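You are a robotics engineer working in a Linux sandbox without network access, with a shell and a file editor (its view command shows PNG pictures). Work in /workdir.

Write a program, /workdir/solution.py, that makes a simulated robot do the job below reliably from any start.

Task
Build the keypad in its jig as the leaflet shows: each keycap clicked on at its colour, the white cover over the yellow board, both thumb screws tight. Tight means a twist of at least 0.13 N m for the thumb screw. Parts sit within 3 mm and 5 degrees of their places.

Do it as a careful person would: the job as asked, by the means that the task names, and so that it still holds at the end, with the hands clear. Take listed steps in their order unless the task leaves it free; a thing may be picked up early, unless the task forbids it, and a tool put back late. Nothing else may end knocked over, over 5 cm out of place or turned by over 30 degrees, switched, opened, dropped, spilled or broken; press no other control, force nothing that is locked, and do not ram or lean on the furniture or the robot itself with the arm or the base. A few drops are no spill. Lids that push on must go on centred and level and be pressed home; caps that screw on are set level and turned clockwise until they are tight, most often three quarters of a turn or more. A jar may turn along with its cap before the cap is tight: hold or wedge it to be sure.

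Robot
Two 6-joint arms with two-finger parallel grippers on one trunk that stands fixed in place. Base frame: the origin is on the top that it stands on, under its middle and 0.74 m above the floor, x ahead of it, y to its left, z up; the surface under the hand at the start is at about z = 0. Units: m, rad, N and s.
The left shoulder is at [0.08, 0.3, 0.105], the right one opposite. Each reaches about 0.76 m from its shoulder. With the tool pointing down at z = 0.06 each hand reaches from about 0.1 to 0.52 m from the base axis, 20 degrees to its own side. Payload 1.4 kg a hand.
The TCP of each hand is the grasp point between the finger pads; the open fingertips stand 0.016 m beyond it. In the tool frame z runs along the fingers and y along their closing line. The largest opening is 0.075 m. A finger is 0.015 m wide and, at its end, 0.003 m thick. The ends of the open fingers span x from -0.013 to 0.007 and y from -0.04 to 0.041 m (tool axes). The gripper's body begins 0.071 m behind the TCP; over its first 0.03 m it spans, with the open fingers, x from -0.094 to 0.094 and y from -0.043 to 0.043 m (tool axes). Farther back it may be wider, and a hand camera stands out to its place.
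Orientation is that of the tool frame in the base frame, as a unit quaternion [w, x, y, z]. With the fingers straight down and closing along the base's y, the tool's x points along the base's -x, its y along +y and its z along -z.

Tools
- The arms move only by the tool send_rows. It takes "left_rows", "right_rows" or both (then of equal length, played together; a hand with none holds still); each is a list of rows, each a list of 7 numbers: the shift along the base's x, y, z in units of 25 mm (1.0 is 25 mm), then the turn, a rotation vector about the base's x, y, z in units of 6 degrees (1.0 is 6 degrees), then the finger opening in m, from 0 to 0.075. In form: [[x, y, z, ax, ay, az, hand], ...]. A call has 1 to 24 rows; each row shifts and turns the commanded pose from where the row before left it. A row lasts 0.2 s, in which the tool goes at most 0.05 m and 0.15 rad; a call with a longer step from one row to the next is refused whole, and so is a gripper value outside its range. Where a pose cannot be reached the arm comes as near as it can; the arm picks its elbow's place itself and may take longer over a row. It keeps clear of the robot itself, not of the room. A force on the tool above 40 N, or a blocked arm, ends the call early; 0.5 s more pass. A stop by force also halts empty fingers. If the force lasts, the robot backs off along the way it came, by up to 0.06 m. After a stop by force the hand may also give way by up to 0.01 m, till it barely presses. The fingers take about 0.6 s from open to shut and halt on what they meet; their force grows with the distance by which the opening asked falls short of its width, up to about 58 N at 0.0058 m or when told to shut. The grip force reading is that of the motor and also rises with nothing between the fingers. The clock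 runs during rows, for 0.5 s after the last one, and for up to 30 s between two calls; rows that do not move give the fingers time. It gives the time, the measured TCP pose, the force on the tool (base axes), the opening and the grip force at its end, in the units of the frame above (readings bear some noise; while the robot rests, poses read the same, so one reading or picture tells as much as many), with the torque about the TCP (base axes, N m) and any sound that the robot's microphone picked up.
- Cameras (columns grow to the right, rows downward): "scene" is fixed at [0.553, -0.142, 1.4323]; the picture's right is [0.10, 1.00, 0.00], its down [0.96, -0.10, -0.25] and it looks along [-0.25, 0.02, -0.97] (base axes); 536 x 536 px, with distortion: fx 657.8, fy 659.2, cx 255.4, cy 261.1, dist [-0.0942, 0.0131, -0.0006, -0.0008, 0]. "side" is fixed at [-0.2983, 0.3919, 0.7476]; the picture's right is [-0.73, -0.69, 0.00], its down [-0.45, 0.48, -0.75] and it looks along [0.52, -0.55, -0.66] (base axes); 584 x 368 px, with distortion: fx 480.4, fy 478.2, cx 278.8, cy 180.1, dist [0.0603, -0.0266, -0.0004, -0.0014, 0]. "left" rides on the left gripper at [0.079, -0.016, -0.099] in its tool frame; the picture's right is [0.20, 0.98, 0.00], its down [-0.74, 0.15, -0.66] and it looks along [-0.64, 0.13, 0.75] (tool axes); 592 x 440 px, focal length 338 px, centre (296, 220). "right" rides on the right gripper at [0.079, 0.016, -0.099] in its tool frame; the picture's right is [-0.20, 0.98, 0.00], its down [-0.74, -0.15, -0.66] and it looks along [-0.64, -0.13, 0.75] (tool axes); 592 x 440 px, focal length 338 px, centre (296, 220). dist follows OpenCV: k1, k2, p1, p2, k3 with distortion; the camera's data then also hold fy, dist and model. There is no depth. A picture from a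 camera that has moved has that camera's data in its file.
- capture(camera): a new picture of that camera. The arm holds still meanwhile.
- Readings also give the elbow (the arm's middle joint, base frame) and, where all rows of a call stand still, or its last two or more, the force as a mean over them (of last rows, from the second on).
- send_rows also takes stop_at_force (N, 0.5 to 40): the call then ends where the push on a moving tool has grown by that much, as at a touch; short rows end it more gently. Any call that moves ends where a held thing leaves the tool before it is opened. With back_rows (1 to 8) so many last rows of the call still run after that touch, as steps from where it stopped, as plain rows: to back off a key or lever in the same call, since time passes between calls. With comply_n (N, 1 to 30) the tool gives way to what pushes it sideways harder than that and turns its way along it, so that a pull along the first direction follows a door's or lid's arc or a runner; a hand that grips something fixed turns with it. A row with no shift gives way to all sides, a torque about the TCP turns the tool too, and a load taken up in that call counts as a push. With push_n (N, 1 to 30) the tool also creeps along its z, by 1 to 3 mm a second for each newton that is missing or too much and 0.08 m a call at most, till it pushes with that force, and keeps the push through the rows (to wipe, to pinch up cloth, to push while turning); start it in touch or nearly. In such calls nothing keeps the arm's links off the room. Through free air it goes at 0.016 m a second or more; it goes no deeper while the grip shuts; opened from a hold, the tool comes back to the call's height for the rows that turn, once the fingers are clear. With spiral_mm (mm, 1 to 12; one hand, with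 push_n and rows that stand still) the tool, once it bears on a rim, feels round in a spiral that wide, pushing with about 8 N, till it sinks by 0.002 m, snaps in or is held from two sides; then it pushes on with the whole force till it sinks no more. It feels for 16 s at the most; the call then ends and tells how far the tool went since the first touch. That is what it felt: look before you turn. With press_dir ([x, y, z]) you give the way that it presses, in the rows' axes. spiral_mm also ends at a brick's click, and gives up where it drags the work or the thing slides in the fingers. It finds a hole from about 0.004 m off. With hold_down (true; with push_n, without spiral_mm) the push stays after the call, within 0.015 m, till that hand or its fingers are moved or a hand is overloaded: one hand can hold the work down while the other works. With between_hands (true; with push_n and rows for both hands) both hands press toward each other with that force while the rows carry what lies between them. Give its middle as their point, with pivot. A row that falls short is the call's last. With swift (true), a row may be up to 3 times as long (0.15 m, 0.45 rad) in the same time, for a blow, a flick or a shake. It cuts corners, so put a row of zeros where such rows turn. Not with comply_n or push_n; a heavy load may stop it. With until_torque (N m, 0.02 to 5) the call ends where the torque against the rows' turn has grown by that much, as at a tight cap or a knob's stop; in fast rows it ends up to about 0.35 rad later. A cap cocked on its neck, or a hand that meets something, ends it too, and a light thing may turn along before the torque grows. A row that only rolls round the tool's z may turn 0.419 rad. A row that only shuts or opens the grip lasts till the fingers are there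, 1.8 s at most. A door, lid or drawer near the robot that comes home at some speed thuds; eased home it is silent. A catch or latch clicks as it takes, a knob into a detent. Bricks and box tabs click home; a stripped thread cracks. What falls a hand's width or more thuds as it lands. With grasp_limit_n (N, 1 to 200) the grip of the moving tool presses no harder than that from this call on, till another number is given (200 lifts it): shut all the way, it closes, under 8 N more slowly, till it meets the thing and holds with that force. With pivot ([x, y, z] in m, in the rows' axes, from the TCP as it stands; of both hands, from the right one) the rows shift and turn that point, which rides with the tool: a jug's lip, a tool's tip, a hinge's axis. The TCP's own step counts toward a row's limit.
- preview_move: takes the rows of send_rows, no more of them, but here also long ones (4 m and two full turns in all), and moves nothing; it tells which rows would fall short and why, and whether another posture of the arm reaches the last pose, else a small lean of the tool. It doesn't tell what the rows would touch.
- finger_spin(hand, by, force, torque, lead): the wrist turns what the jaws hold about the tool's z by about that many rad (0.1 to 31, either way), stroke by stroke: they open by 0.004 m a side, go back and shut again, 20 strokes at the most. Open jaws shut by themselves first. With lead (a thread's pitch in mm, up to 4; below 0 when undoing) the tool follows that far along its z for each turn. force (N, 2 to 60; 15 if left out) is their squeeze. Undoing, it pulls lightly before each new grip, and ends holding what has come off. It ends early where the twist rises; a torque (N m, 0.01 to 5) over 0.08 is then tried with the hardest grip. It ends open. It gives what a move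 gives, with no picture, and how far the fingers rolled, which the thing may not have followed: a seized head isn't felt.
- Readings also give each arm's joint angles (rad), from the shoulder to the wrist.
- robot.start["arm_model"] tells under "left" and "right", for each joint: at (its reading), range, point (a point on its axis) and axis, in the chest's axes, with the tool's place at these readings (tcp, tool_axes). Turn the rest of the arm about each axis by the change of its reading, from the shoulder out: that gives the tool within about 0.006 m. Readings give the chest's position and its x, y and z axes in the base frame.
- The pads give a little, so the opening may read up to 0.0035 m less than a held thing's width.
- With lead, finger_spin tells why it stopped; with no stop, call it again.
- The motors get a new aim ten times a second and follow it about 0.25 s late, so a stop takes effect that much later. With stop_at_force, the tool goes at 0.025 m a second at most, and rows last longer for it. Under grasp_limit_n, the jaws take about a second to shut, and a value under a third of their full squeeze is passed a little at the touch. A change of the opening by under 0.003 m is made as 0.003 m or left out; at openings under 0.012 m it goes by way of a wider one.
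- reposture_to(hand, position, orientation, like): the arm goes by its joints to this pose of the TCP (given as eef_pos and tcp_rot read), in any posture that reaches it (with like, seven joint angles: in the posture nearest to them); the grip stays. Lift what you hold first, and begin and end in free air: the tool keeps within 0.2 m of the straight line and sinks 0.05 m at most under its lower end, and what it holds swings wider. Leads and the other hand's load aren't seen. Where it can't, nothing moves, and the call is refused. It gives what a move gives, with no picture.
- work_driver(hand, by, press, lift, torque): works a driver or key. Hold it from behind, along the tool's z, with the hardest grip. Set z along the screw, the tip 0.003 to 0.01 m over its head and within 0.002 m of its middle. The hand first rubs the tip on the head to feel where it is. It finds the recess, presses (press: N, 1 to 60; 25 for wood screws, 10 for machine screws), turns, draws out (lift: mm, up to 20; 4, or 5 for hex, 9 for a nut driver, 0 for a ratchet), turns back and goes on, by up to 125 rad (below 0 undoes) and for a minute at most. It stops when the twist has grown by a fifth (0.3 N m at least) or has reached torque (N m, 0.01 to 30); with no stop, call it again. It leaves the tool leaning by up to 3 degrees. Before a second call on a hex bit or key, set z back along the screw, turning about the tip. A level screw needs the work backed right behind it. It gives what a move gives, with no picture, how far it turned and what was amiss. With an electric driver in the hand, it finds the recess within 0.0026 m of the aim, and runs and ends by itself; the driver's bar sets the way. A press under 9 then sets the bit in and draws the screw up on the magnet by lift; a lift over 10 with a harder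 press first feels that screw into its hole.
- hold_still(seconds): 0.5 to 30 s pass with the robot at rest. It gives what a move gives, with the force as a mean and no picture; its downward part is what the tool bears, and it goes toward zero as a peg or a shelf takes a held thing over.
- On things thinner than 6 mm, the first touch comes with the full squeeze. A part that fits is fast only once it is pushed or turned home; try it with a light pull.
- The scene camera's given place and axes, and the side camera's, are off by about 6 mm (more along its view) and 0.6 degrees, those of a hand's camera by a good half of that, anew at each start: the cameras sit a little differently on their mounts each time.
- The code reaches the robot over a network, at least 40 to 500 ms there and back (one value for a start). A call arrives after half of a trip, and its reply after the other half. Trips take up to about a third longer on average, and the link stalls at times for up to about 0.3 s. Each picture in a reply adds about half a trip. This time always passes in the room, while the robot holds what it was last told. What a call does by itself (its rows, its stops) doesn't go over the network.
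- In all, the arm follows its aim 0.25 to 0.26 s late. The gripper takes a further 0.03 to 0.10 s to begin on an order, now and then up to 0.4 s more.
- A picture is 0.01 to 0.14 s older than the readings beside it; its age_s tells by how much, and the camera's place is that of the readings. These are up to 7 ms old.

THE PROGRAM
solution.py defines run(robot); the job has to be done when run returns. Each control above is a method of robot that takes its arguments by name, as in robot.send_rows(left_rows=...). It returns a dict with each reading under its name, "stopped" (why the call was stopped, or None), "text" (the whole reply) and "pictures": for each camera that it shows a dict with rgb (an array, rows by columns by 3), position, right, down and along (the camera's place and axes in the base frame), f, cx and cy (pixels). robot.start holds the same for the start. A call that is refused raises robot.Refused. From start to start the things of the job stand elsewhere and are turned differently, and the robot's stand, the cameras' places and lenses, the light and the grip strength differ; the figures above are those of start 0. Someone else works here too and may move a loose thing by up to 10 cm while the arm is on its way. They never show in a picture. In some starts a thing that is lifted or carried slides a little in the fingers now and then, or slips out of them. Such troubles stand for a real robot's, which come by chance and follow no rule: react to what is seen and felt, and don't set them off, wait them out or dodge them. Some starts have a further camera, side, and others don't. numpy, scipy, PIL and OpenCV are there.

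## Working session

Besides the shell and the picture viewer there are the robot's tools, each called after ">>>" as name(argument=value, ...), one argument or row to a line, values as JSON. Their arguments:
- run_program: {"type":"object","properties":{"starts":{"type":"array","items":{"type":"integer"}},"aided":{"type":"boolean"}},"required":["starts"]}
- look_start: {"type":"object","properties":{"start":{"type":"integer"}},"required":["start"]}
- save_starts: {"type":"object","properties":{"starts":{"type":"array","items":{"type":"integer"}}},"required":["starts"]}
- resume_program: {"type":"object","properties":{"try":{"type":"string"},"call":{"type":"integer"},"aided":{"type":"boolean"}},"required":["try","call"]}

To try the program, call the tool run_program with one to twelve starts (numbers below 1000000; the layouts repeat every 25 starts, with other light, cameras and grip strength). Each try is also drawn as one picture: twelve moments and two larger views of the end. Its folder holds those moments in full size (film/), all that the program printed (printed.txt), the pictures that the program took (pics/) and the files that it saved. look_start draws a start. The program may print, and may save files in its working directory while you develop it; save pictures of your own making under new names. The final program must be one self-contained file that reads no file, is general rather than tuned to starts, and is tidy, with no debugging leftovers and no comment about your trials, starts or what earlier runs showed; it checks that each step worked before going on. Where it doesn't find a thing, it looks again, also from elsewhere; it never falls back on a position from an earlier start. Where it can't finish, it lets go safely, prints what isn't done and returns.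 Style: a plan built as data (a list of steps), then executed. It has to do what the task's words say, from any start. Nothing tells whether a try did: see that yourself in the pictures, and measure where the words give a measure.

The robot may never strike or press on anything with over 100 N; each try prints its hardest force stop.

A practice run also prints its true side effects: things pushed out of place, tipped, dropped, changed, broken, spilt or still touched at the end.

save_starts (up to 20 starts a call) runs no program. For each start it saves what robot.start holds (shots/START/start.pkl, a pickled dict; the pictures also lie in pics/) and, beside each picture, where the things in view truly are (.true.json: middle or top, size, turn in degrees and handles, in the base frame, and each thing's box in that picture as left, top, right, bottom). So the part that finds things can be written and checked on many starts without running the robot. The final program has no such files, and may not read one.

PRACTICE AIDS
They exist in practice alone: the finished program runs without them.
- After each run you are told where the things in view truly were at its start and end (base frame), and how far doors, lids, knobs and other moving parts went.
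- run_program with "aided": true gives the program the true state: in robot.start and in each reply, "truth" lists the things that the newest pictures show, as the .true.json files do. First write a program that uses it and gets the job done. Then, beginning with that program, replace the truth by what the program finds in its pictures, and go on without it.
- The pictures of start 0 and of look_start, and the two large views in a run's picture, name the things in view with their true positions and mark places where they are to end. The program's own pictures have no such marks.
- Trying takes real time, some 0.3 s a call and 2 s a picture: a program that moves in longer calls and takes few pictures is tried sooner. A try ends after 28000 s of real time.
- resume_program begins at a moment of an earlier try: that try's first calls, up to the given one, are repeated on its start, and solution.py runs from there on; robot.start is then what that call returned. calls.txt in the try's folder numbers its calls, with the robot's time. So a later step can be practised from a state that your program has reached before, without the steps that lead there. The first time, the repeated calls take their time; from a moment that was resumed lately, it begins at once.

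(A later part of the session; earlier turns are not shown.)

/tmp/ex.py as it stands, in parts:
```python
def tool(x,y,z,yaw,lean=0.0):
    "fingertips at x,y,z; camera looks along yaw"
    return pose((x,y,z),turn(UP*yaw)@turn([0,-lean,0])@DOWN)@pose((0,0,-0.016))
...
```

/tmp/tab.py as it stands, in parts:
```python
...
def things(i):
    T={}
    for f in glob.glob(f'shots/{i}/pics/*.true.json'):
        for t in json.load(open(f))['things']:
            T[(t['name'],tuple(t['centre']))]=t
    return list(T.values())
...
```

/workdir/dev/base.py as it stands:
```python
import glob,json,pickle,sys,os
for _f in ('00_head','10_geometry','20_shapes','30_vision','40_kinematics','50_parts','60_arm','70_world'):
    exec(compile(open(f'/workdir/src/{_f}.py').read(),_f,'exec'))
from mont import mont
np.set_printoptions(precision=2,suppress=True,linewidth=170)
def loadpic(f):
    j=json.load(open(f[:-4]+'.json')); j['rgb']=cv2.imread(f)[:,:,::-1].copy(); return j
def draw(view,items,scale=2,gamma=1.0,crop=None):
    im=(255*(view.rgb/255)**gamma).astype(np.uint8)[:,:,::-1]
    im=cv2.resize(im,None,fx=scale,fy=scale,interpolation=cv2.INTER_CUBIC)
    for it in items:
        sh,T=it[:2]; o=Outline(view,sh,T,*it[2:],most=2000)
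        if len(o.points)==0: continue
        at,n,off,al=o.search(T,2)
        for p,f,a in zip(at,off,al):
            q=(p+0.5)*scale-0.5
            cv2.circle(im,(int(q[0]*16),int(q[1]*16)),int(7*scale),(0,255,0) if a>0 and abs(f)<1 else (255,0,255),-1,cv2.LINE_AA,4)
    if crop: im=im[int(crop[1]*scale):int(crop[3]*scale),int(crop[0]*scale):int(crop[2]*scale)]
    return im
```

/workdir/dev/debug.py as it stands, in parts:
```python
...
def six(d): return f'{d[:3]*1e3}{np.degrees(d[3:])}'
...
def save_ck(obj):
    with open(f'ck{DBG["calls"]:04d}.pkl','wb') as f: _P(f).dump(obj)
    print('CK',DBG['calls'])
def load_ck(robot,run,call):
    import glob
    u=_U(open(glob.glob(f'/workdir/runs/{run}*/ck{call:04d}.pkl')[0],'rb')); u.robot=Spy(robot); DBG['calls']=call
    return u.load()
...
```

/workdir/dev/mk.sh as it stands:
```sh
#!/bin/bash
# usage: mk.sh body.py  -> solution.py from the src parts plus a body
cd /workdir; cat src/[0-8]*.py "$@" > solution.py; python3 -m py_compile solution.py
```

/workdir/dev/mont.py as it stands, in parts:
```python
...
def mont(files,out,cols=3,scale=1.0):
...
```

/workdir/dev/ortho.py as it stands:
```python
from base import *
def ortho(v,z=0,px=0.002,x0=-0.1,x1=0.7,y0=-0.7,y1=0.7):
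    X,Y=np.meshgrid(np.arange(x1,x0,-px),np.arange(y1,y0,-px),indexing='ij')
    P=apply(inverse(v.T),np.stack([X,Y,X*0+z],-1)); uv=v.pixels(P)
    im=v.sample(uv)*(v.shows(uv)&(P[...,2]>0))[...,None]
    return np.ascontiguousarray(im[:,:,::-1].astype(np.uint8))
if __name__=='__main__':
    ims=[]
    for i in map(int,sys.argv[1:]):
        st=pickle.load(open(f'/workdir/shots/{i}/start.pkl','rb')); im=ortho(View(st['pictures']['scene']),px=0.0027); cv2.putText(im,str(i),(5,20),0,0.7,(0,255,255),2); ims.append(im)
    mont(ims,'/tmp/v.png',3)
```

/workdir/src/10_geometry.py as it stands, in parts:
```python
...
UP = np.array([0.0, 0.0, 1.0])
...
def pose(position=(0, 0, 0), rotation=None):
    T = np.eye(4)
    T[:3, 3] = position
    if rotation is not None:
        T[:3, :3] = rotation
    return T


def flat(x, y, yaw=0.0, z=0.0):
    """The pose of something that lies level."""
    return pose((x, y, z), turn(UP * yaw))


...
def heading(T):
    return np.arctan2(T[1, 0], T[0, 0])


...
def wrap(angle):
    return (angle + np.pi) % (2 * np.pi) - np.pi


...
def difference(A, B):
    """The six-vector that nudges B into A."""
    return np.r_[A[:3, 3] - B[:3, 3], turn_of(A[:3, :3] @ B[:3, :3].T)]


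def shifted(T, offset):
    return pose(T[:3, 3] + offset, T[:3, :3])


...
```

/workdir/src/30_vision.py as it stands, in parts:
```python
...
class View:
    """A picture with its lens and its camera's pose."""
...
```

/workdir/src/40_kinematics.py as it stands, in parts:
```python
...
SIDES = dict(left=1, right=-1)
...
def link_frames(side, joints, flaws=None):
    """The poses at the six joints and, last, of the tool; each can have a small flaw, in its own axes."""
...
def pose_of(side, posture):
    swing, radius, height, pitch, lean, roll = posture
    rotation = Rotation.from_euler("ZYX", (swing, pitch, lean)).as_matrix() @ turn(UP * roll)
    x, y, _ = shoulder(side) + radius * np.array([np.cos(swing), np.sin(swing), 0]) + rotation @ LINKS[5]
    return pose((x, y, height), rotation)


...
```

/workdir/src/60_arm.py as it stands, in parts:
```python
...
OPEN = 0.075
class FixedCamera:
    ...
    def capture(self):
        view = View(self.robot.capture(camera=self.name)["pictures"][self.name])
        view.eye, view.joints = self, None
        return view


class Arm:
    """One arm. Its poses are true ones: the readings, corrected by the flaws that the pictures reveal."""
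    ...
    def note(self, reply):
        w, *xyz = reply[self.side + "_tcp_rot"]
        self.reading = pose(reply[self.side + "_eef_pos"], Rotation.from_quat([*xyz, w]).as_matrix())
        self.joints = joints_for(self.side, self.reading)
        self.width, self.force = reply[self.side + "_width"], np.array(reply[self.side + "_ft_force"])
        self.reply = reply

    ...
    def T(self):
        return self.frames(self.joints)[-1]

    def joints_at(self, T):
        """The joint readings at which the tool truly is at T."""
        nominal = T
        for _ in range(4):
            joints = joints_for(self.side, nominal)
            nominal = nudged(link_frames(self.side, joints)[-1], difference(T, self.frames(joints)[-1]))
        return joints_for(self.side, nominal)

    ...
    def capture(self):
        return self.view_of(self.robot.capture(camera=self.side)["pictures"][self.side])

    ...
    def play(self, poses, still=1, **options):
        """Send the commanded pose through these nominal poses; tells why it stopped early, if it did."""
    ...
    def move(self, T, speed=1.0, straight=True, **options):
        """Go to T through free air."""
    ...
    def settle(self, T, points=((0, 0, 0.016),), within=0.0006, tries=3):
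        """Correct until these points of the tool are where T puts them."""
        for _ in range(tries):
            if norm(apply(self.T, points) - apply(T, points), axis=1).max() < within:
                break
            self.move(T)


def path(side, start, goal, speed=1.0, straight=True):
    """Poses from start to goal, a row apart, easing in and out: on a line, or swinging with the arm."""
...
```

View /workdir/runs/016_start2/film.png

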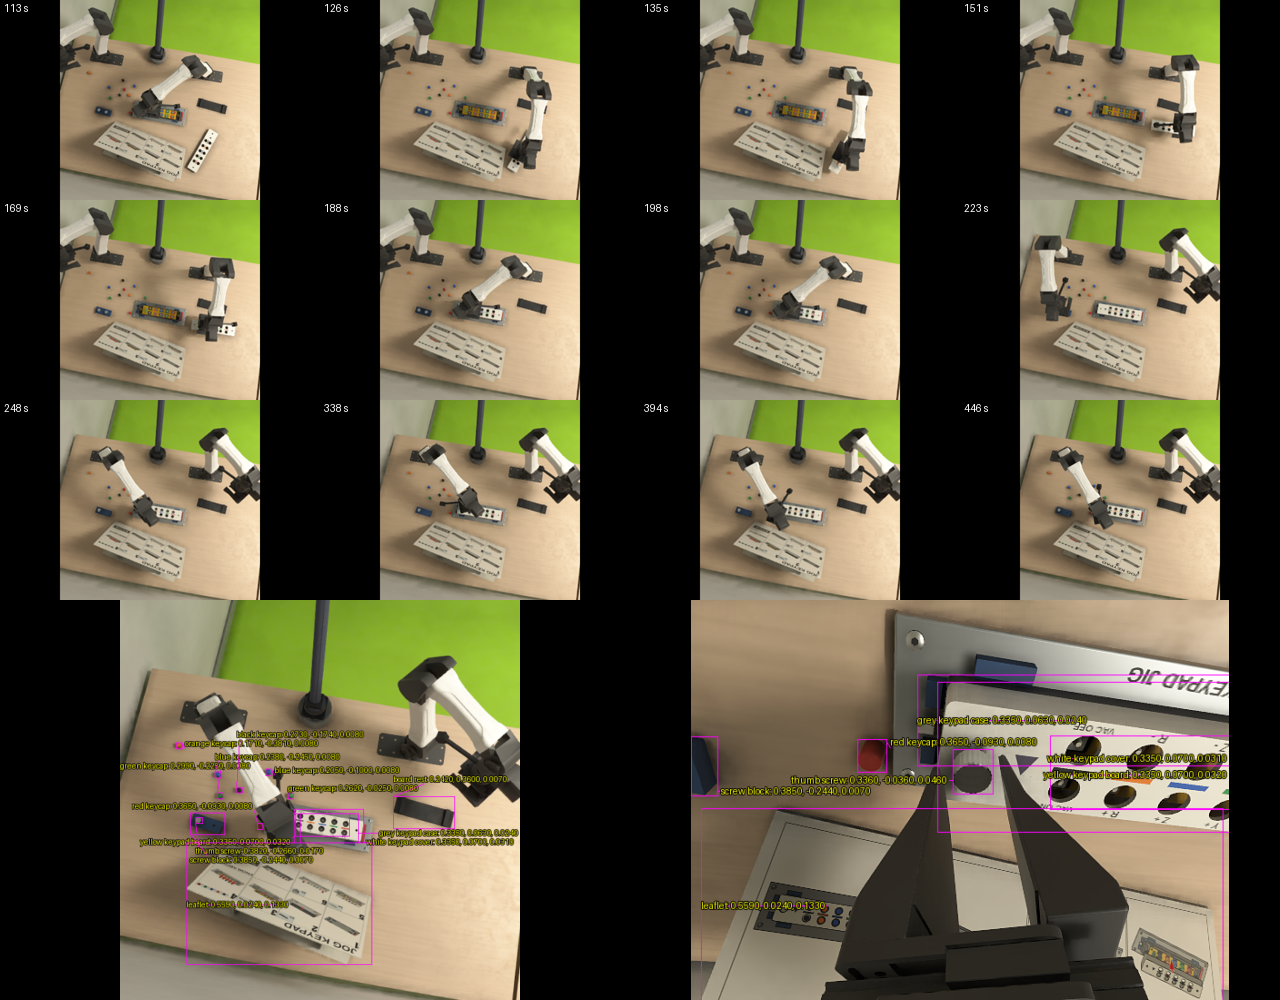

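```bash
cd /workdir
cat > /tmp/body.py <<'EOF'
def tr(x,b):
    b.capture(); T=x.r.truth['things'] if isinstance(x.r.truth,dict) else x.r.truth
    return [(q['centre'],q['yaw'],q['tilt']) for q in T if q['name']=='thumb screw' and q['centre'][1]>-0.1]
def run(robot):
    x=load_ck(robot,'016',179); a,b=x.arms['left'],x.arms['right']; t=x.t; s=t['s1']
    M=lambda:np.round(b.reply['right_wrist_torque'],2).tolist()
    print(tr(x,b)); b.opening=0.03; b.play([],still=3); print('released',tr(x,b))
    b.opening=0; b.play([],still=2); T0=b.T; b.move(shifted(T0,UP*0.015),0.1); print('lifted',b.force,tr(x,b))
    b.move(shifted(T0,UP*0.009),0.1); b.settle(shifted(T0,UP*0.009)); b.move(shifted(T0,-UP*0.001),0.1); print('back',b.force,six(difference(b.T,T0)),tr(x,b))
    hole=(t['cover'].T@pose((0.106,0,0.023)))[:3,3]
    def at(yaw,z): return link_frames('right',b.joints_at(tool(hole[0],hole[1],z,yaw)))[-1]
    def arc(y0,y1,z0,z1,n): return [at(y0+(y1-y0)*k/n,z0+(z1-z0)*k/n) for k in range(1,n+1)]
    b.opening=0.03; b.play([],still=2); yaw=heading(b.T)+np.pi; yaw=wrap(yaw); lo,hi=np.radians([45-75,45+75]); z=0.049
    for n in range(17):
        c=b.reply['clock']
        b.opening=0.03
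        try: b.play([at(yaw,z)]+arc(yaw,hi,z,z,max(1,int(np.ceil(abs(hi-yaw)/(0.38 if n<4 else 0.4))))),still=0,swift=True)
        except Exception as e: print(e); break
        e1=six(difference(b.T,tool(*hole[:2],z,hi)))
        b.opening=0.016; b.play([],still=2); w=b.width; g=b.reply['right_gripper_force']
        st=b.play(arc(hi,lo,z,z-0.0005,8),still=0,swift=True,until_torque=0.1); yaw=wrap(heading(b.T)+np.pi)
        print(n,e1,w,g,'end',round(np.degrees(yaw)),six(difference(b.T,tool(*hole[:2],z,yaw))),'F',b.force,M(),round(b.reply['clock']-c,1),tr(x,b))
        if st: break
    b.play([]); save_ck(x)
EOF
dev/mk.sh dev/debug.py /tmp/ex.py /tmp/body.py
```

```text
(no output)
```

>>> resume_program(
  try="016_start2",
  call=179,
  aided=true,
)

```text
start 2: the program ran to its end; ended at 414 s after 78 calls; force stops 0; side effects: pad screw0 is still touched; picture: runs/017_start2/film.png
truly, at the start (base frame, m): grey keypad case middle [0.158, 0.092, 0.016], turned -81.0 degrees; yellow keypad board middle [0.242, 0.36, 0.019], turned -96.0 degrees; white keypad cover middle [0.499, 0.341, 0.011], turned 158.0 degrees; red keycap middle [0.235, -0.154, 0.008], turned -179.0 degrees; red keycap middle [0.365, -0.093, 0.008], turned -102.0 degrees; green keycap middle [0.262, -0.025, 0.008], turned -97.0 degrees; green keycap middle [0.299, -0.225, 0.008], turned -15.0 degrees; blue keycap middle [0.238, -0.245, 0.008], turned -120.0 degrees; blue keycap middle [0.205, -0.1, 0.008], turned -179.0 degrees; orange keycap middle [0.263, -0.118, 0.008], turned -115.0 degrees; orange keycap middle [0.171, -0.381, 0.008], turned -149.0 degrees; black keycap middle [0.273, -0.174, 0.008], turned -167.0 degrees; black keycap middle [0.183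, -0.173, 0.008], turned -75.0 degrees; thumb screw middle [0.386, -0.223, 0.017], turned -96.0 degrees; thumb screw middle [0.382, -0.267, 0.017], turned -96.0 degrees; screw block middle [0.384, -0.245, 0.007], turned -96.0 degrees
truly, at the end (base frame, m): grey keypad case middle [0.335, 0.063, 0.024], turned -90.0 degrees; yellow keypad board middle [0.335, 0.069, 0.032], turned -90.0 degrees; white keypad cover middle [0.335, 0.07, 0.031], turned -90.0 degrees; red keycap middle [0.235, -0.154, 0.008], turned -179.0 degrees; red keycap middle [0.365, -0.093, 0.008], turned -102.0 degrees; green keycap middle [0.262, -0.025, 0.008], turned -97.0 degrees; green keycap middle [0.299, -0.225, 0.008], turned -15.0 degrees; blue keycap middle [0.238, -0.245, 0.008], turned -120.0 degrees; blue keycap middle [0.205, -0.1, 0.008], turned -179.0 degrees; orange keycap middle [0.263, -0.118, 0.008], turned -115.0 degrees; orange keycap middle [0.171, -0.381, 0.008], turned -149.0 degrees; black keycap middle [0.273, -0.174, 0.008], turned -167.0 degrees; black keycap middle [0.183, -0.173, 0.008], turned -75.0 degrees; thumb screw middle [0.334, -0.036, 0.046], turned -67.0 degrees; thumb screw middle [0.382, -0.266, 0.017], turned -97.0 degrees; board rest middle [0.242, 0.36, 0.007], turned -96.0 degrees
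0.035, 0.05], 17.0, 0)]
2 [-1.6 -0.3 -4.3][-0.4  0.8 -4.8] 0.0173 6.3 end -27 [ 0.7  0.1 -5.6][-0.6 -0.5 -0. ] F [ 1.2 -0.8  0.8] [0.03, -0.03, 0.01] 7.9 [([0.334, -0.036, 0.049], -131.0, 0)]
3 [-2.1  0.2 -4.1][-0.4  0.7 -4.8] 0.0173 6.8 end -27 [ 1.2  0.1 -5.3][-1.  -0.3 -0. ] F [2.4 0.  1.1] [0.09, -0.01, 0.05] 7.8 [([0.334, -0.036, 0.049], 82.0, 0)]
4 [-2.5 -0.7 -4.8][-0.3  0.8 -4.8] 0.017 10.3 end -27 [ 0.5  0.2 -5.4][-0.6 -0.6 -0. ] F [ 1.8 -0.1  0.1] [0.09, -0.04, 0.02] 7.8 [([0.334, -0.036, 0.049], -65.0, 0)]
5 [-2.4 -1.1 -4.7][-0.3  0.9 -4.9] 0.0173 6.1 end -28 [ 0.3  0.5 -5.5][-1.2 -0.9 -0. ] F [ 2.  -2.1  0.6] [0.05, -0.02, 0.02] 7.5 [([0.334, -0.036, 0.048], 149.0, 0)]
6 [-2.9 -0.5 -4.4][-0.4  1.  -4.9] 0.017 12.1 end -27 [ 0.6  0.2 -5.4][-0.7 -1.  -0. ] F [ 1.6 -0.8  3.4] [0.13, -0.02, 0.03] 7.3 [([0.334, -0.036, 0.048], 3.0, 0)]
7 [-0.7  1.8 -5.4][-0.3  0.6 -2.2] 0.0173 6.0 end -30 [ 0.2  0.7 -6. ][-0.9 -0.9 -0. ] F [ 0.6 -2.1 -0.2] [0.13, -0.04, 0.06] 8.1 [([0.334, -0.036, 0.048], -136.0, 0)]
8 [-2.9 -0.3 -4.9][-0.5  0.9 -4.9] 0.0173 6.2 end -27 [ 0.5  0.2 -5.7][-0.8 -1.1 -0. ] F [ 2.2 -1.4  0.7] [0.08, -0.03, -0.03] 6.9 [([0.334, -0.036, 0.047], 78.0, 0)]
9 [-2.6  0.3 -4.9][-0.3  0.8 -4.9] 0.0173 6.2 end -27 [ 0.5 -0.2 -5.9][-0.8 -0.8 -0. ] F [2.3 0.  0.9] [0.09, 0.06, 0.03] 7.3 [([0.334, -0.036, 0.047], -66.0, 0)]
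10 [-3.6 -0.9 -5.5][-0.2  1.  -4.8] 0.0173 10.9 end -26 [-0.6  0.5 -5.7][-0.8 -0.7 -0. ] F [ 2.1 -0.7  0.2] [0.14, 0.04, 0.13] 8.1 [([0.334, -0.036, 0.047], 158.0, 0)]
11 [-3.6 -0.7 -4.4][-0.4  0.8 -4.9] 0.0173 5.1 end -27 [ 0.1  0.5 -5.9][-1.1 -1.2 -0. ] F [ 3.1 -1.2  3.5] [0.12, -0.02, -0.02] 7.5 [([0.334, -0.036, 0.046], 17.0, 0)]
12 [-3.6 -0.5 -5.3][-0.2  0.7 -4.9] 0.0173 6.7 end -27 [ 0.4  0.2 -6. ][-0.9 -1.2 -0. ] F [ 3.9 -1.2  0.3] [0.1, 0.01, 0.05] 7.1 [([0.334, -0.036, 0.046], -116.0, 0)]
13 [-3.3 -0.3 -5.3][-0.3  0.7 -5. ] 0.017 6.1 end -29 [ 0.2  0.5 -6. ][-0.9 -1.3 -0. ] F [ 3.5 -1.1  2.3] [0.05, 0.05, 0.06] 8.4 [([0.334, -0.036, 0.046], 107.0, 0)]
14 [-1.5  1.1 -5.7][ 0.1  0.5 -1.6] 0.0173 6.6 end -27 [ 0.9 -0.1 -5.9][-0.7 -1.6  0. ] F [2.9 0.2 2.2] [0.06, -0.04, 0.07] 7.7 [([0.334, -0.036, 0.046], -27.0, 0)]
   call 255 send_rows {'stopped': 'stopped in row 8 (right hand): the held thing left the tool; the commanded pose is now the measured one'}
15 [-4.3 -0.4 -5.1][-0.2  0.6 -4.9] 0.0173 6.9 end -14 [16.3  5.  -5.6][-0.1 -5.5  0.1] F [1.8 0.2 0.1] [-0.01, 0.04, -0.03] 9.3 [([0.334, -0.036, 0.046], -67.0, 0)]
CK 257
```

```bash
cd /workdir; cut -c1-220 runs/017_start2/printed.txt | head -12
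```

```text
[([0.336, -0.035, 0.05], -48.0, 0)]
released [([0.336, -0.035, 0.05], -48.0, 0)]
lifted [-1.2 -3.3 -3.4] [([0.338, -0.035, 0.061], -48.0, 1)]
back [ 1.6  1.9 15.3] [ 0.1 -0.8  5.2][-0.  -0.7  0. ] [([0.336, -0.036, 0.057], -50.0, 3)]
0 [-0.  -1.  -3.9][-0.3  0.5 -4.1] 0.017 6.4 end -26 [-0.   0.5 -5.2][-0.8 -0.2 -0. ] F [2.6 0.  1.7] [0.1, 0.01, 0.04] 6.5 [([0.334, -0.035, 0.05], 165.0, 0)]
1 [-0.7  0.6 -4. ][-0.3  0.8 -4.9] 0.017 4.6 end -27 [ 0.9  0.2 -5.3][-1.  -0.3 -0. ] F [1.8 0.  1.6] [0.1, -0.04, 0.04] 7.2 [([0.334, -0.035, 0.05], 17.0, 0)]
2 [-1.6 -0.3 -4.3][-0.4  0.8 -4.8] 0.0173 6.3 end -27 [ 0.7  0.1 -5.6][-0.6 -0.5 -0. ] F [ 1.2 -0.8  0.8] [0.03, -0.03, 0.01] 7.9 [([0.334, -0.036, 0.049], -131.0, 0)]
3 [-2.1  0.2 -4.1][-0.4  0.7 -4.8] 0.0173 6.8 end -27 [ 1.2  0.1 -5.3][-1.  -0.3 -0. ] F [2.4 0.  1.1] [0.09, -0.01, 0.05] 7.8 [([0.334, -0.036, 0.049], 82.0, 0)]
4 [-2.5 -0.7 -4.8][-0.3  0.8 -4.8] 0.017 10.3 end -27 [ 0.5  0.2 -5.4][-0.6 -0.6 -0. ] F [ 1.8 -0.1  0.1] [0.09, -0.04, 0.02] 7.8 [([0.334, -0.036, 0.049], -65.0, 0)]
5 [-2.4 -1.1 -4.7][-0.3  0.9 -4.9] 0.0173 6.1 end -28 [ 0.3  0.5 -5.5][-1.2 -0.9 -0. ] F [ 2.  -2.1  0.6] [0.05, -0.02, 0.02] 7.5 [([0.334, -0.036, 0.048], 149.0, 0)]
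6 [-2.9 -0.5 -4.4][-0.4  1.  -4.9] 0.017 12.1 end -27 [ 0.6  0.2 -5.4][-0.7 -1.  -0. ] F [ 1.6 -0.8  3.4] [0.13, -0.02, 0.03] 7.3 [([0.334, -0.036, 0.048], 3.0, 0)]
7 [-0.7  1.8 -5.4][-0.3  0.6 -2.2] 0.0173 6.0 end -30 [ 0.2  0.7 -6. ][-0.9 -0.9 -0. ] F [ 0.6 -2.1 -0.2] [0.13, -0.04, 0.06] 8.1 [([0.334, -0.036, 0.048], -136.0, 0)]
```

```bash
cd /workdir; cat > /tmp/body.py <<'EOF'
def tr(x,b):
    b.capture(); T=x.r.truth['things'] if isinstance(x.r.truth,dict) else x.r.truth
    return [(q['centre'],q['yaw'],q['tilt']) for q in T if q['name']=='thumb screw' and q['centre'][1]>-0.1]
def run(robot):
    x=load_ck(robot,'016',179); a,b=x.arms['left'],x.arms['right']; t=x.t; s=t['s1']
    M=lambda:np.round(b.reply['right_wrist_torque'],2).tolist()
    hole=(t['cover'].T@pose((0.106,0,0.023)))[:3,3]
    b.opening=0.032; b.play([],still=3); z=0.050; hi=np.radians(45+70)
    for n in range(24):
        c=b.reply['clock']; b.opening=0.032; T=tool(*hole[:2],z,hi); by=(2.4,2.6,3.0,2.0)[n%4] if n<4 else 2.5
        step=difference(T,b.T); k=int(abs(step[5])/0.3)+1; y0=wrap(heading(b.T)+np.pi)
        b.move(T,1.0); b.settle(T,within=0.001,tries=1)
        e1=six(difference(b.T,T)); c1=b.reply['clock']; q=b.joints[5]
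        r=x.r.finger_spin(hand='right',by=by,force=15,torque=0.2,lead=0.8); b.note(r); b.aim=b.joints; b.opening=min(b.width,OPEN); yaw=wrap(heading(b.T)+np.pi)
        print(n,e1,'q6',round(q,2),round(b.joints[5],2),'end',round(np.degrees(yaw)),six(difference(b.T,tool(*hole[:2],z,yaw))),M(),round(c1-c,1),round(b.reply['clock']-c1,1),tr(x,b))
        z-=0.0002
        if r['stopped']: break
    b.opening=0.032; b.play([],still=2); T=tool(*hole[:2],0.046,np.radians(70)); b.move(T); b.settle(T); b.play([]); save_ck(x)
    b.opening=0; b.play([],still=3); print('gripped',M(),tr(x,b))
    for n in range(14):
        S=link_frames('right',b.aim)[-1]; b.play([S@flat(0,0,np.radians(2.5))],still=2); print(n,'lag',round(np.degrees(b.aim[5]-b.joints[5]),1),'yaw',round(np.degrees(heading(b.T)),1),M(),tr(x,b))
EOF
dev/mk.sh dev/debug.py /tmp/ex.py /tmp/body.py
```

```text
(no output)
```

>>> resume_program(
  try="016_start2",
  call=179,
  aided=true,
)

```text
start 2: the program ran to its end; ended at 585 s after 99 calls; force stops 0; side effects: pad screw0 is still touched; picture: runs/018_start2/film.png
truly, at the start (base frame, m): grey keypad case middle [0.158, 0.092, 0.016], turned -81.0 degrees; yellow keypad board middle [0.242, 0.36, 0.019], turned -96.0 degrees; white keypad cover middle [0.499, 0.341, 0.011], turned 158.0 degrees; red keycap middle [0.235, -0.154, 0.008], turned -179.0 degrees; red keycap middle [0.365, -0.093, 0.008], turned -102.0 degrees; green keycap middle [0.262, -0.025, 0.008], turned -97.0 degrees; green keycap middle [0.299, -0.225, 0.008], turned -15.0 degrees; blue keycap middle [0.238, -0.245, 0.008], turned -120.0 degrees; blue keycap middle [0.205, -0.1, 0.008], turned -179.0 degrees; orange keycap middle [0.263, -0.118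, 0.008], turned -115.0 degrees; orange keycap middle [0.171, -0.381, 0.008], turned -149.0 degrees; black keycap middle [0.273, -0.174, 0.008], turned -167.0 degrees; black keycap middle [0.183, -0.173, 0.008], turned -75.0 degrees; thumb screw middle [0.386, -0.223, 0.017], turned -96.0 degrees; thumb screw middle [0.382, -0.267, 0.017], turned -96.0 degrees; screw block middle [0.384, -0.245, 0.007], turned -96.0 degrees
truly, at the end (base frame, m): grey keypad case middle [0.335, 0.063, 0.024], turned -90.0 degrees; yellow keypad board middle [0.335, 0.07, 0.032], turned -90.0 degrees; white keypad cover middle [0.335, 0.07, 0.031], turned -90.0 degrees; red keycap middle [0.365, -0.093, 0.008], turned -102.0 degrees; green keycap middle [0.262, -0.025, 0.008], turned -97.0 degrees; green keycap middle [0.299, -0.225, 0.008], turned -15.0 degrees; blue keycap middle [0.238, -0.245, 0.008], turned -120.0 degrees; blue keycap middle [0.205, -0.1, 0.008], turned -179.0 degrees; orange keycap middle [0.171, -0.381, 0.008], turned -149.0 degrees; black keycap middle [0.273, -0.174, 0.008], turned -167.0 degrees; black keycap middle [0.183, -0.173, 0.008], turned -75.0 degrees; thumb screw middle [0.334, -0.036, 0.046], turned -96.0 degrees; thumb screw middle [0.382, -0.266, 0.017], turned -97.0 degrees; board rest middle [0.242, 0.36, 0.007], turned -96.0 degrees; screw block middle [0.385, -0.244, 0.007], turned -97.0 degrees; leaflet middle [0.559, 0.024, 0.133], turned -101.0 degrees
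inger_spin {'fingers rolled': 2.496, 'strokes': 2}
11 [1.4 0.4 0.7][-0.6  0.6 -0.6] q6 -1.19 1.07 end -27 [4.8 1.2 0.4][-0.8  0.6  0. ] [0.05, 0.04, 0.02] 6.7 8.7 [([0.336, -0.036, 0.047], 69.0, 0)]
   call 227 finger_spin {'fingers rolled': 2.496, 'strokes': 2}
12 [-0.2  0.1 -0. ][-0.1  0.3  0.5] q6 -1.21 1.07 end -27 [ 3.1  2.2 -0.7][-0.4 -0.1 -0. ] [-0.01, 0.01, 0.01] 6.7 8.6 [([0.336, -0.035, 0.046], -71.0, 0)]
   call 231 finger_spin {'fingers rolled': 2.496, 'strokes': 2}
13 [2.3 1.9 0.4][-0.3  0.3  0.2] q6 -1.2 1.07 end -27 [5.9 2.7 0.2][-0.9 -0.4 -0. ] [0.0, 0.02, -0.03] 6.7 8.7 [([0.336, -0.035, 0.046], 147.0, 0)]
   call 235 finger_spin {'fingers rolled': 2.496, 'strokes': 2}
14 [-2.6 -2.9 -4.1][-1.4  1.2  0.1] q6 -1.2 1.07 end -27 [ 0.4 -0.7 -3.7][-1.8  1.4  0. ] [0.02, -0.03, 0.06] 6.6 9.9 [([0.334, -0.036, 0.046], 7.0, 0)]
   call 239 finger_spin {'fingers rolled': 2.496, 'strokes': 2}
15 [-0.3 -0.4  0.4][ 0.2  0.1 -0.3] q6 -1.19 1.06 end -27 [3.3 0.7 1. ][ 0.1 -0.1  0. ] [-0.02, -0.01, 0.0] 6.6 8.7 [([0.334, -0.036, 0.046], -66.0, 0)]
   call 242 finger_spin {'stopped': 'the twist at the wrist rose to the torque asked for', 'fingers rolled': 1.641, 'strokes': 3}
16 [-0.2  0.1 -0.2][-0.4  0.5 -1.1] q6 -1.18 0.1 end 33 [ 0.  -2.9  0.2][0.3 0.  0. ] [0.02, 0.01, -0.04] 5.6 19.1 [([0.336, -0.036, 0.046], -71.0, 0)]
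CK 248
gripped [0.0, 0.11, -0.02] [([0.334, -0.036, 0.046], -71.0, 0)]
0 lag 2.0 yaw -110.7 [0.05, 0.1, 0.13] [([0.334, -0.036, 0.046], -72.0, 0)]
1 lag 2.6 yaw -112.6 [0.09, 0.09, 0.23] [([0.334, -0.036, 0.046], -73.0, 0)]
2 lag 2.5 yaw -115.3 [-0.04, 0.05, 0.23] [([0.334, -0.036, 0.046], -75.0, 0)]
3 lag 2.6 yaw -117.7 [-0.02, 0.03, 0.23] [([0.334, -0.036, 0.046], -77.0, 0)]
4 lag 2.7 yaw -120.1 [-0.06, 0.03, 0.24] [([0.334, -0.036, 0.046], -78.0, 0)]
5 lag 2.8 yaw -122.5 [0.06, 0.05, 0.27] [([0.334, -0.036, 0.046], -79.0, 0)]
6 lag 3.1 yaw -124.6 [0.19, 0.06, 0.32] [([0.334, -0.036, 0.046], -81.0, 0)]
7 lag 3.0 yaw -127.2 [0.01, 0.11, 0.31] [([0.334, -0.036, 0.046], -83.0, 0)]
8 lag 3.3 yaw -129.4 [0.0, 0.12, 0.34] [([0.334, -0.036, 0.046], -85.0, 0)]
9 lag 3.1 yaw -132.3 [-0.03, 0.0, 0.39] [([0.334, -0.036, 0.046], -87.0, 0)]
10 lag 3.6 yaw -134.2 [0.12, 0.06, 0.36] [([0.334, -0.036, 0.046], -89.0, 0)]
11 lag 3.5 yaw -136.9 [0.07, 0.05, 0.39] [([0.334, -0.036, 0.046], -91.0, 0)]
12 lag 3.6 yaw -139.1 [0.19, 0.08, 0.46] [([0.334, -0.036, 0.046], -94.0, 0)]
13 lag 3.6 yaw -141.7 [0.06, 0.04, 0.4] [([0.334, -0.036, 0.046], -96.0, 0)]
```

```bash
cd /workdir; cut -c1-200 runs/018_start2/printed.txt | head -24
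```

```text
   call 183 finger_spin {'fingers rolled': 2.409, 'strokes': 2}
0 [ 0.7  3.3 -0.7][ 0.6  0.4 -0.1] q6 -1.2 0.97 end -21 [ 3.3 -0.4 -0.6][-0.5 -0.3 -0. ] [-0.02, -0.03, 0.04] 4.3 8.4 [([0.335, -0.036, 0.05], 177.0, 0)]
   call 187 finger_spin {'fingers rolled': 2.601, 'strokes': 2}
1 [-2.7 -1.6 -0.5][-0.6  0.4  0.1] q6 -1.2 1.17 end -33 [ 2.5 -0.1  0.4][-0.8 -0.1 -0. ] [0.03, -0.02, 0.01] 6.7 9.0 [([0.335, -0.036, 0.05], 31.0, 0)]
   call 190 finger_spin {'fingers rolled': 3.002, 'strokes': 3}
2 [-0.3 -0.2  0. ][-0.4  0.3 -0.8] q6 -1.18 -0.43 end 67 [ 2.5 -1.2 -0.5][ 0.5 -0.4 -0. ] [0.01, 0.0, 0.01] 5.6 17.1 [([0.335, -0.035, 0.049], -135.0, 0)]
   call 194 finger_spin {'fingers rolled': 2.007, 'strokes': 2}
3 [ 0.  -0.5 -1.6][-0.  -0.   0.2] q6 -1.2 0.61 end 2 [ 2.8  0.6 -1.3][-0.6 -0.2 -0. ] [-0.02, 0.01, 0.0] 4.5 8.4 [([0.336, -0.035, 0.049], 112.0, 0)]
   call 197 finger_spin {'fingers rolled': 2.496, 'strokes': 2}
4 [ 1.  -0.   0.6][ 0.1  0.7 -0.6] q6 -1.19 1.08 end -27 [2.  2.4 0.7][-0.4  0.6  0. ] [-0.04, 0.01, -0.01] 4.8 8.9 [([0.335, -0.036, 0.049], -29.0, 0)]
   call 201 finger_spin {'fingers rolled': 2.496, 'strokes': 2}
5 [2.2 1.7 0.7][-0.5  0.9 -0.2] q6 -1.2 1.07 end -27 [4.5 1.4 0.1][-1.1  0.3 -0. ] [0.0, 0.01, 0.0] 6.7 9.2 [([0.336, -0.036, 0.048], -169.0, 0)]
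   call 205 finger_spin {'fingers rolled': 2.496, 'strokes': 2}
6 [0.5 1.4 1.4][0.1 0.3 0.1] q6 -1.2 1.07 end -27 [4.  1.4 1. ][-0.3 -0.2 -0. ] [-0.05, 0.01, 0.04] 6.7 9.2 [([0.335, -0.035, 0.048], 51.0, 0)]
   call 209 finger_spin {'fingers rolled': 2.496, 'strokes': 2}
7 [ 1.8  2.1 -0.5][-0.3  0.3  0.2] q6 -1.2 1.07 end -27 [ 4.   3.  -0.1][-0.6 -0.3 -0. ] [-0.04, 0.0, -0.01] 6.9 8.7 [([0.335, -0.035, 0.048], -90.0, 0)]
   call 212 finger_spin {'fingers rolled': 2.496, 'strokes': 2}
8 [-0.1  0.4 -0.1][-0.5  0.7 -0.6] q6 -1.19 1.08 end -28 [ 2.9  1.4 -0.3][-0.8  0.2 -0. ] [-0.01, -0.03, 0.02] 5.4 8.8 [([0.334, -0.036, 0.048], 130.0, 0)]
   call 216 finger_spin {'fingers rolled': 2.496, 'strokes': 2}
9 [2.7 1.8 0.1][-0.4  0.3  0.4] q6 -1.21 1.06 end -26 [ 5.1  2.3 -0.5][-0.7  0.7  0. ] [0.03, 0.06, 0.05] 6.7 8.7 [([0.336, -0.035, 0.047], -10.0, 0)]
   call 219 finger_spin {'fingers rolled': 2.496, 'strokes': 2}
10 [0.3 0.7 0. ][-0.2  0.5 -1.1] q6 -1.18 1.09 end -28 [ 2.4  2.3 -0. ][-1.   0.3 -0. ] [-0.02, 0.03, 0.04] 5.4 8.8 [([0.335, -0.035, 0.047], -151.0, 0)]
   call 223 finger_spin {'fingers rolled': 2.496, 'strokes': 2}
11 [1.4 0.4 0.7][-0.6  0.6 -0.6] q6 -1.19 1.07 end -27 [4.8 1.2 0.4][-0.8  0.6  0. ] [0.05, 0.04, 0.02] 6.7 8.7 [([0.336, -0.036, 0.047], 69.0, 0)]
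```

```bash
cd /workdir
python3 - <<'EOF'
import sys; sys.path.insert(0,'dev')
from ortho import *
import json
st=pickle.load(open('shots/16/start.pkl','rb'))
print(st['left_eef_pos'],st['right_eef_pos'],st['pictures']['scene']['position'],list(st['pictures']))
im=ortho(View(st['pictures']['scene']),px=0.0022,x0=-0.7,x1=0.6,y0=-0.8,y1=0.8)
mont([im,st['pictures']['scene']['rgb'][:,:,::-1].copy()],'/tmp/v.png',2)
sys.path.insert(0,'/tmp'); from tab import things
for t in things(16): print(t['name'],t['centre'],t['yaw'])
print([ (i,[ (t['centre'][:2],t['yaw']) for t in things(i) if t['name']=='leaflet']) for i in range(25)])
EOF
```

```text
[0.1575, 0.5371, 0.1299] [0.3997, -0.2969, 0.1308] [0.16 0.2  1.22] ['scene', 'right', 'left', 'side']
grey keypad case [0.256, 0.095, 0.016] 93.0
yellow keypad board [-0.094, -0.132, 0.019] 80.0
white keypad cover [-0.343, 0.069, 0.011] 40.0
red keycap [0.394, 0.182, 0.008] 82.0
red keycap [0.175, 0.345, 0.008] 87.0
green keycap [0.228, 0.292, 0.008] 71.0
green keycap [0.328, 0.356, 0.008] -127.0
blue keycap [0.375, 0.509, 0.008] -5.0
blue keycap [0.188, 0.307, 0.008] 159.0
orange keycap [0.287, 0.286, 0.008] -35.0
orange keycap [0.382, 0.404, 0.008] 166.0
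black keycap [0.348, 0.25, 0.008] -43.0
black keycap [0.414, 0.363, 0.008] -69.0
thumb screw [0.224, 0.418, 0.017] 69.0
thumb screw [0.24, 0.459, 0.017] 69.0
screw block [0.232, 0.439, 0.007] 69.0
[(0, []), (1, []), (2, []), (3, [([0.586, 0.165], -89.0)]), (4, []), (5, []), (6, []), (7, []), (8, [([0.595, 0.172], -91.0)]), (9, [([0.509, 0.188], -87.0)]), (10, []), (11, [([0.507, 0.202], -88.0)]), (12, [([0.59, 0.192], -90.0)]), (13, []), (14, [([0.597, 0.16], -87.0)]), (15, []), (16, []), (17, []), (18, []), (19, [([0.603, 0.233], -95.0)]), (20, [([0.567, 0.192], -83.0)]), (21, [([0.5, 0.207], -92.0)]), (22, [([0.553, 0.2], -89.0)]), (23, [([0.538, 0.089], -95.0)]), (24, [])]
```

View /tmp/v.png

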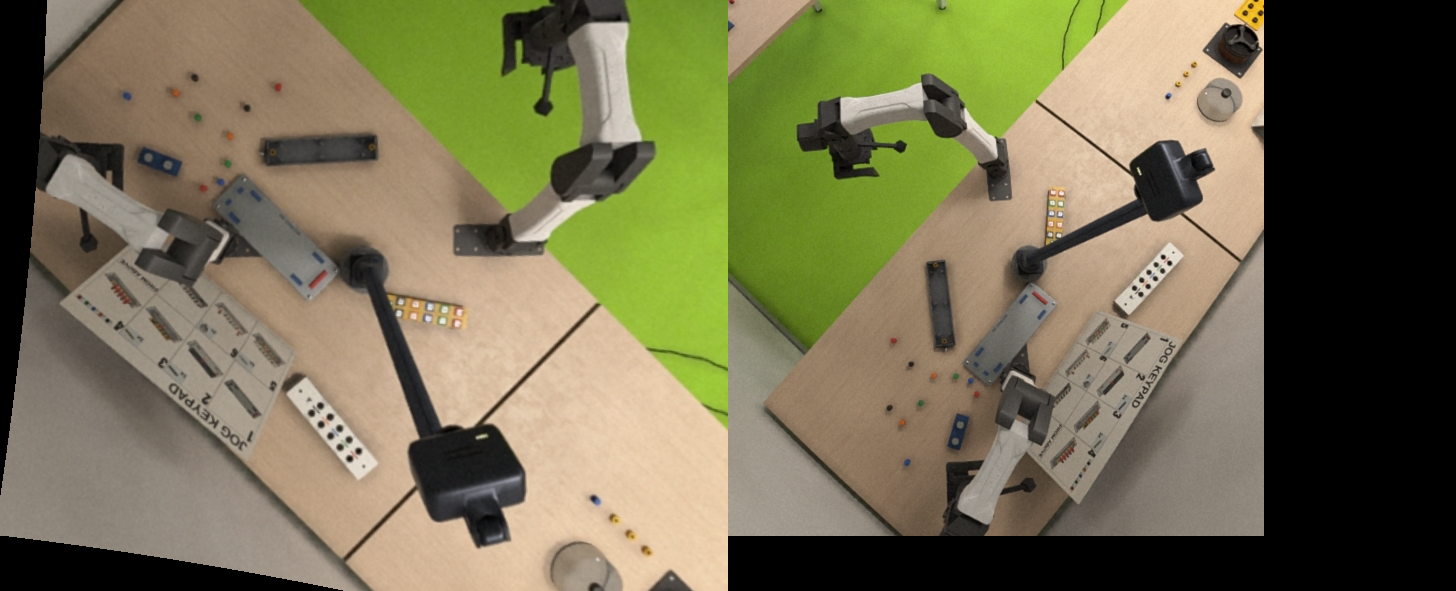

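```bash
cd /workdir; cat > /tmp/body.py <<'EOF'
import pickle
def pack(p):
    p=dict(p); p['rgb']=cv2.imencode('.png',np.asarray(p['rgb']))[1]; return p
def run(robot):
    arms={h:Arm(robot,h) for h in SIDES}; log=[]
    start=dict(robot.start); start['pictures']={k:pack(p) for k,p in start['pictures'].items()}
    for h in sorted(SIDES,key=lambda h:-SIDES[h]*arms[h].joints[0]*-1):
        a=arms[h]; a.opening=0.004
        for sw,r in ((10,.19),(-25,.19),(-55,.19),(-82,.19),(-50,.3),(-15,.3),(20,.3),(50,.19)):
            a.move(pose_of(h,(np.radians(sw)*SIDES[h],r,0.15,np.pi,0,0)),straight=False)
            o=robot.capture(camera=h); log.append((h,a.reply,pack(o['pictures'][h]),o.get('truth')))
    o=robot.capture(camera='scene'); log.append(('scene',None,pack(o['pictures']['scene']),o.get('truth')))
    pickle.dump((start,log),open('survey.pkl','wb'))
EOF
dev/mk.sh /tmp/body.py
```

```text
(no output)
```

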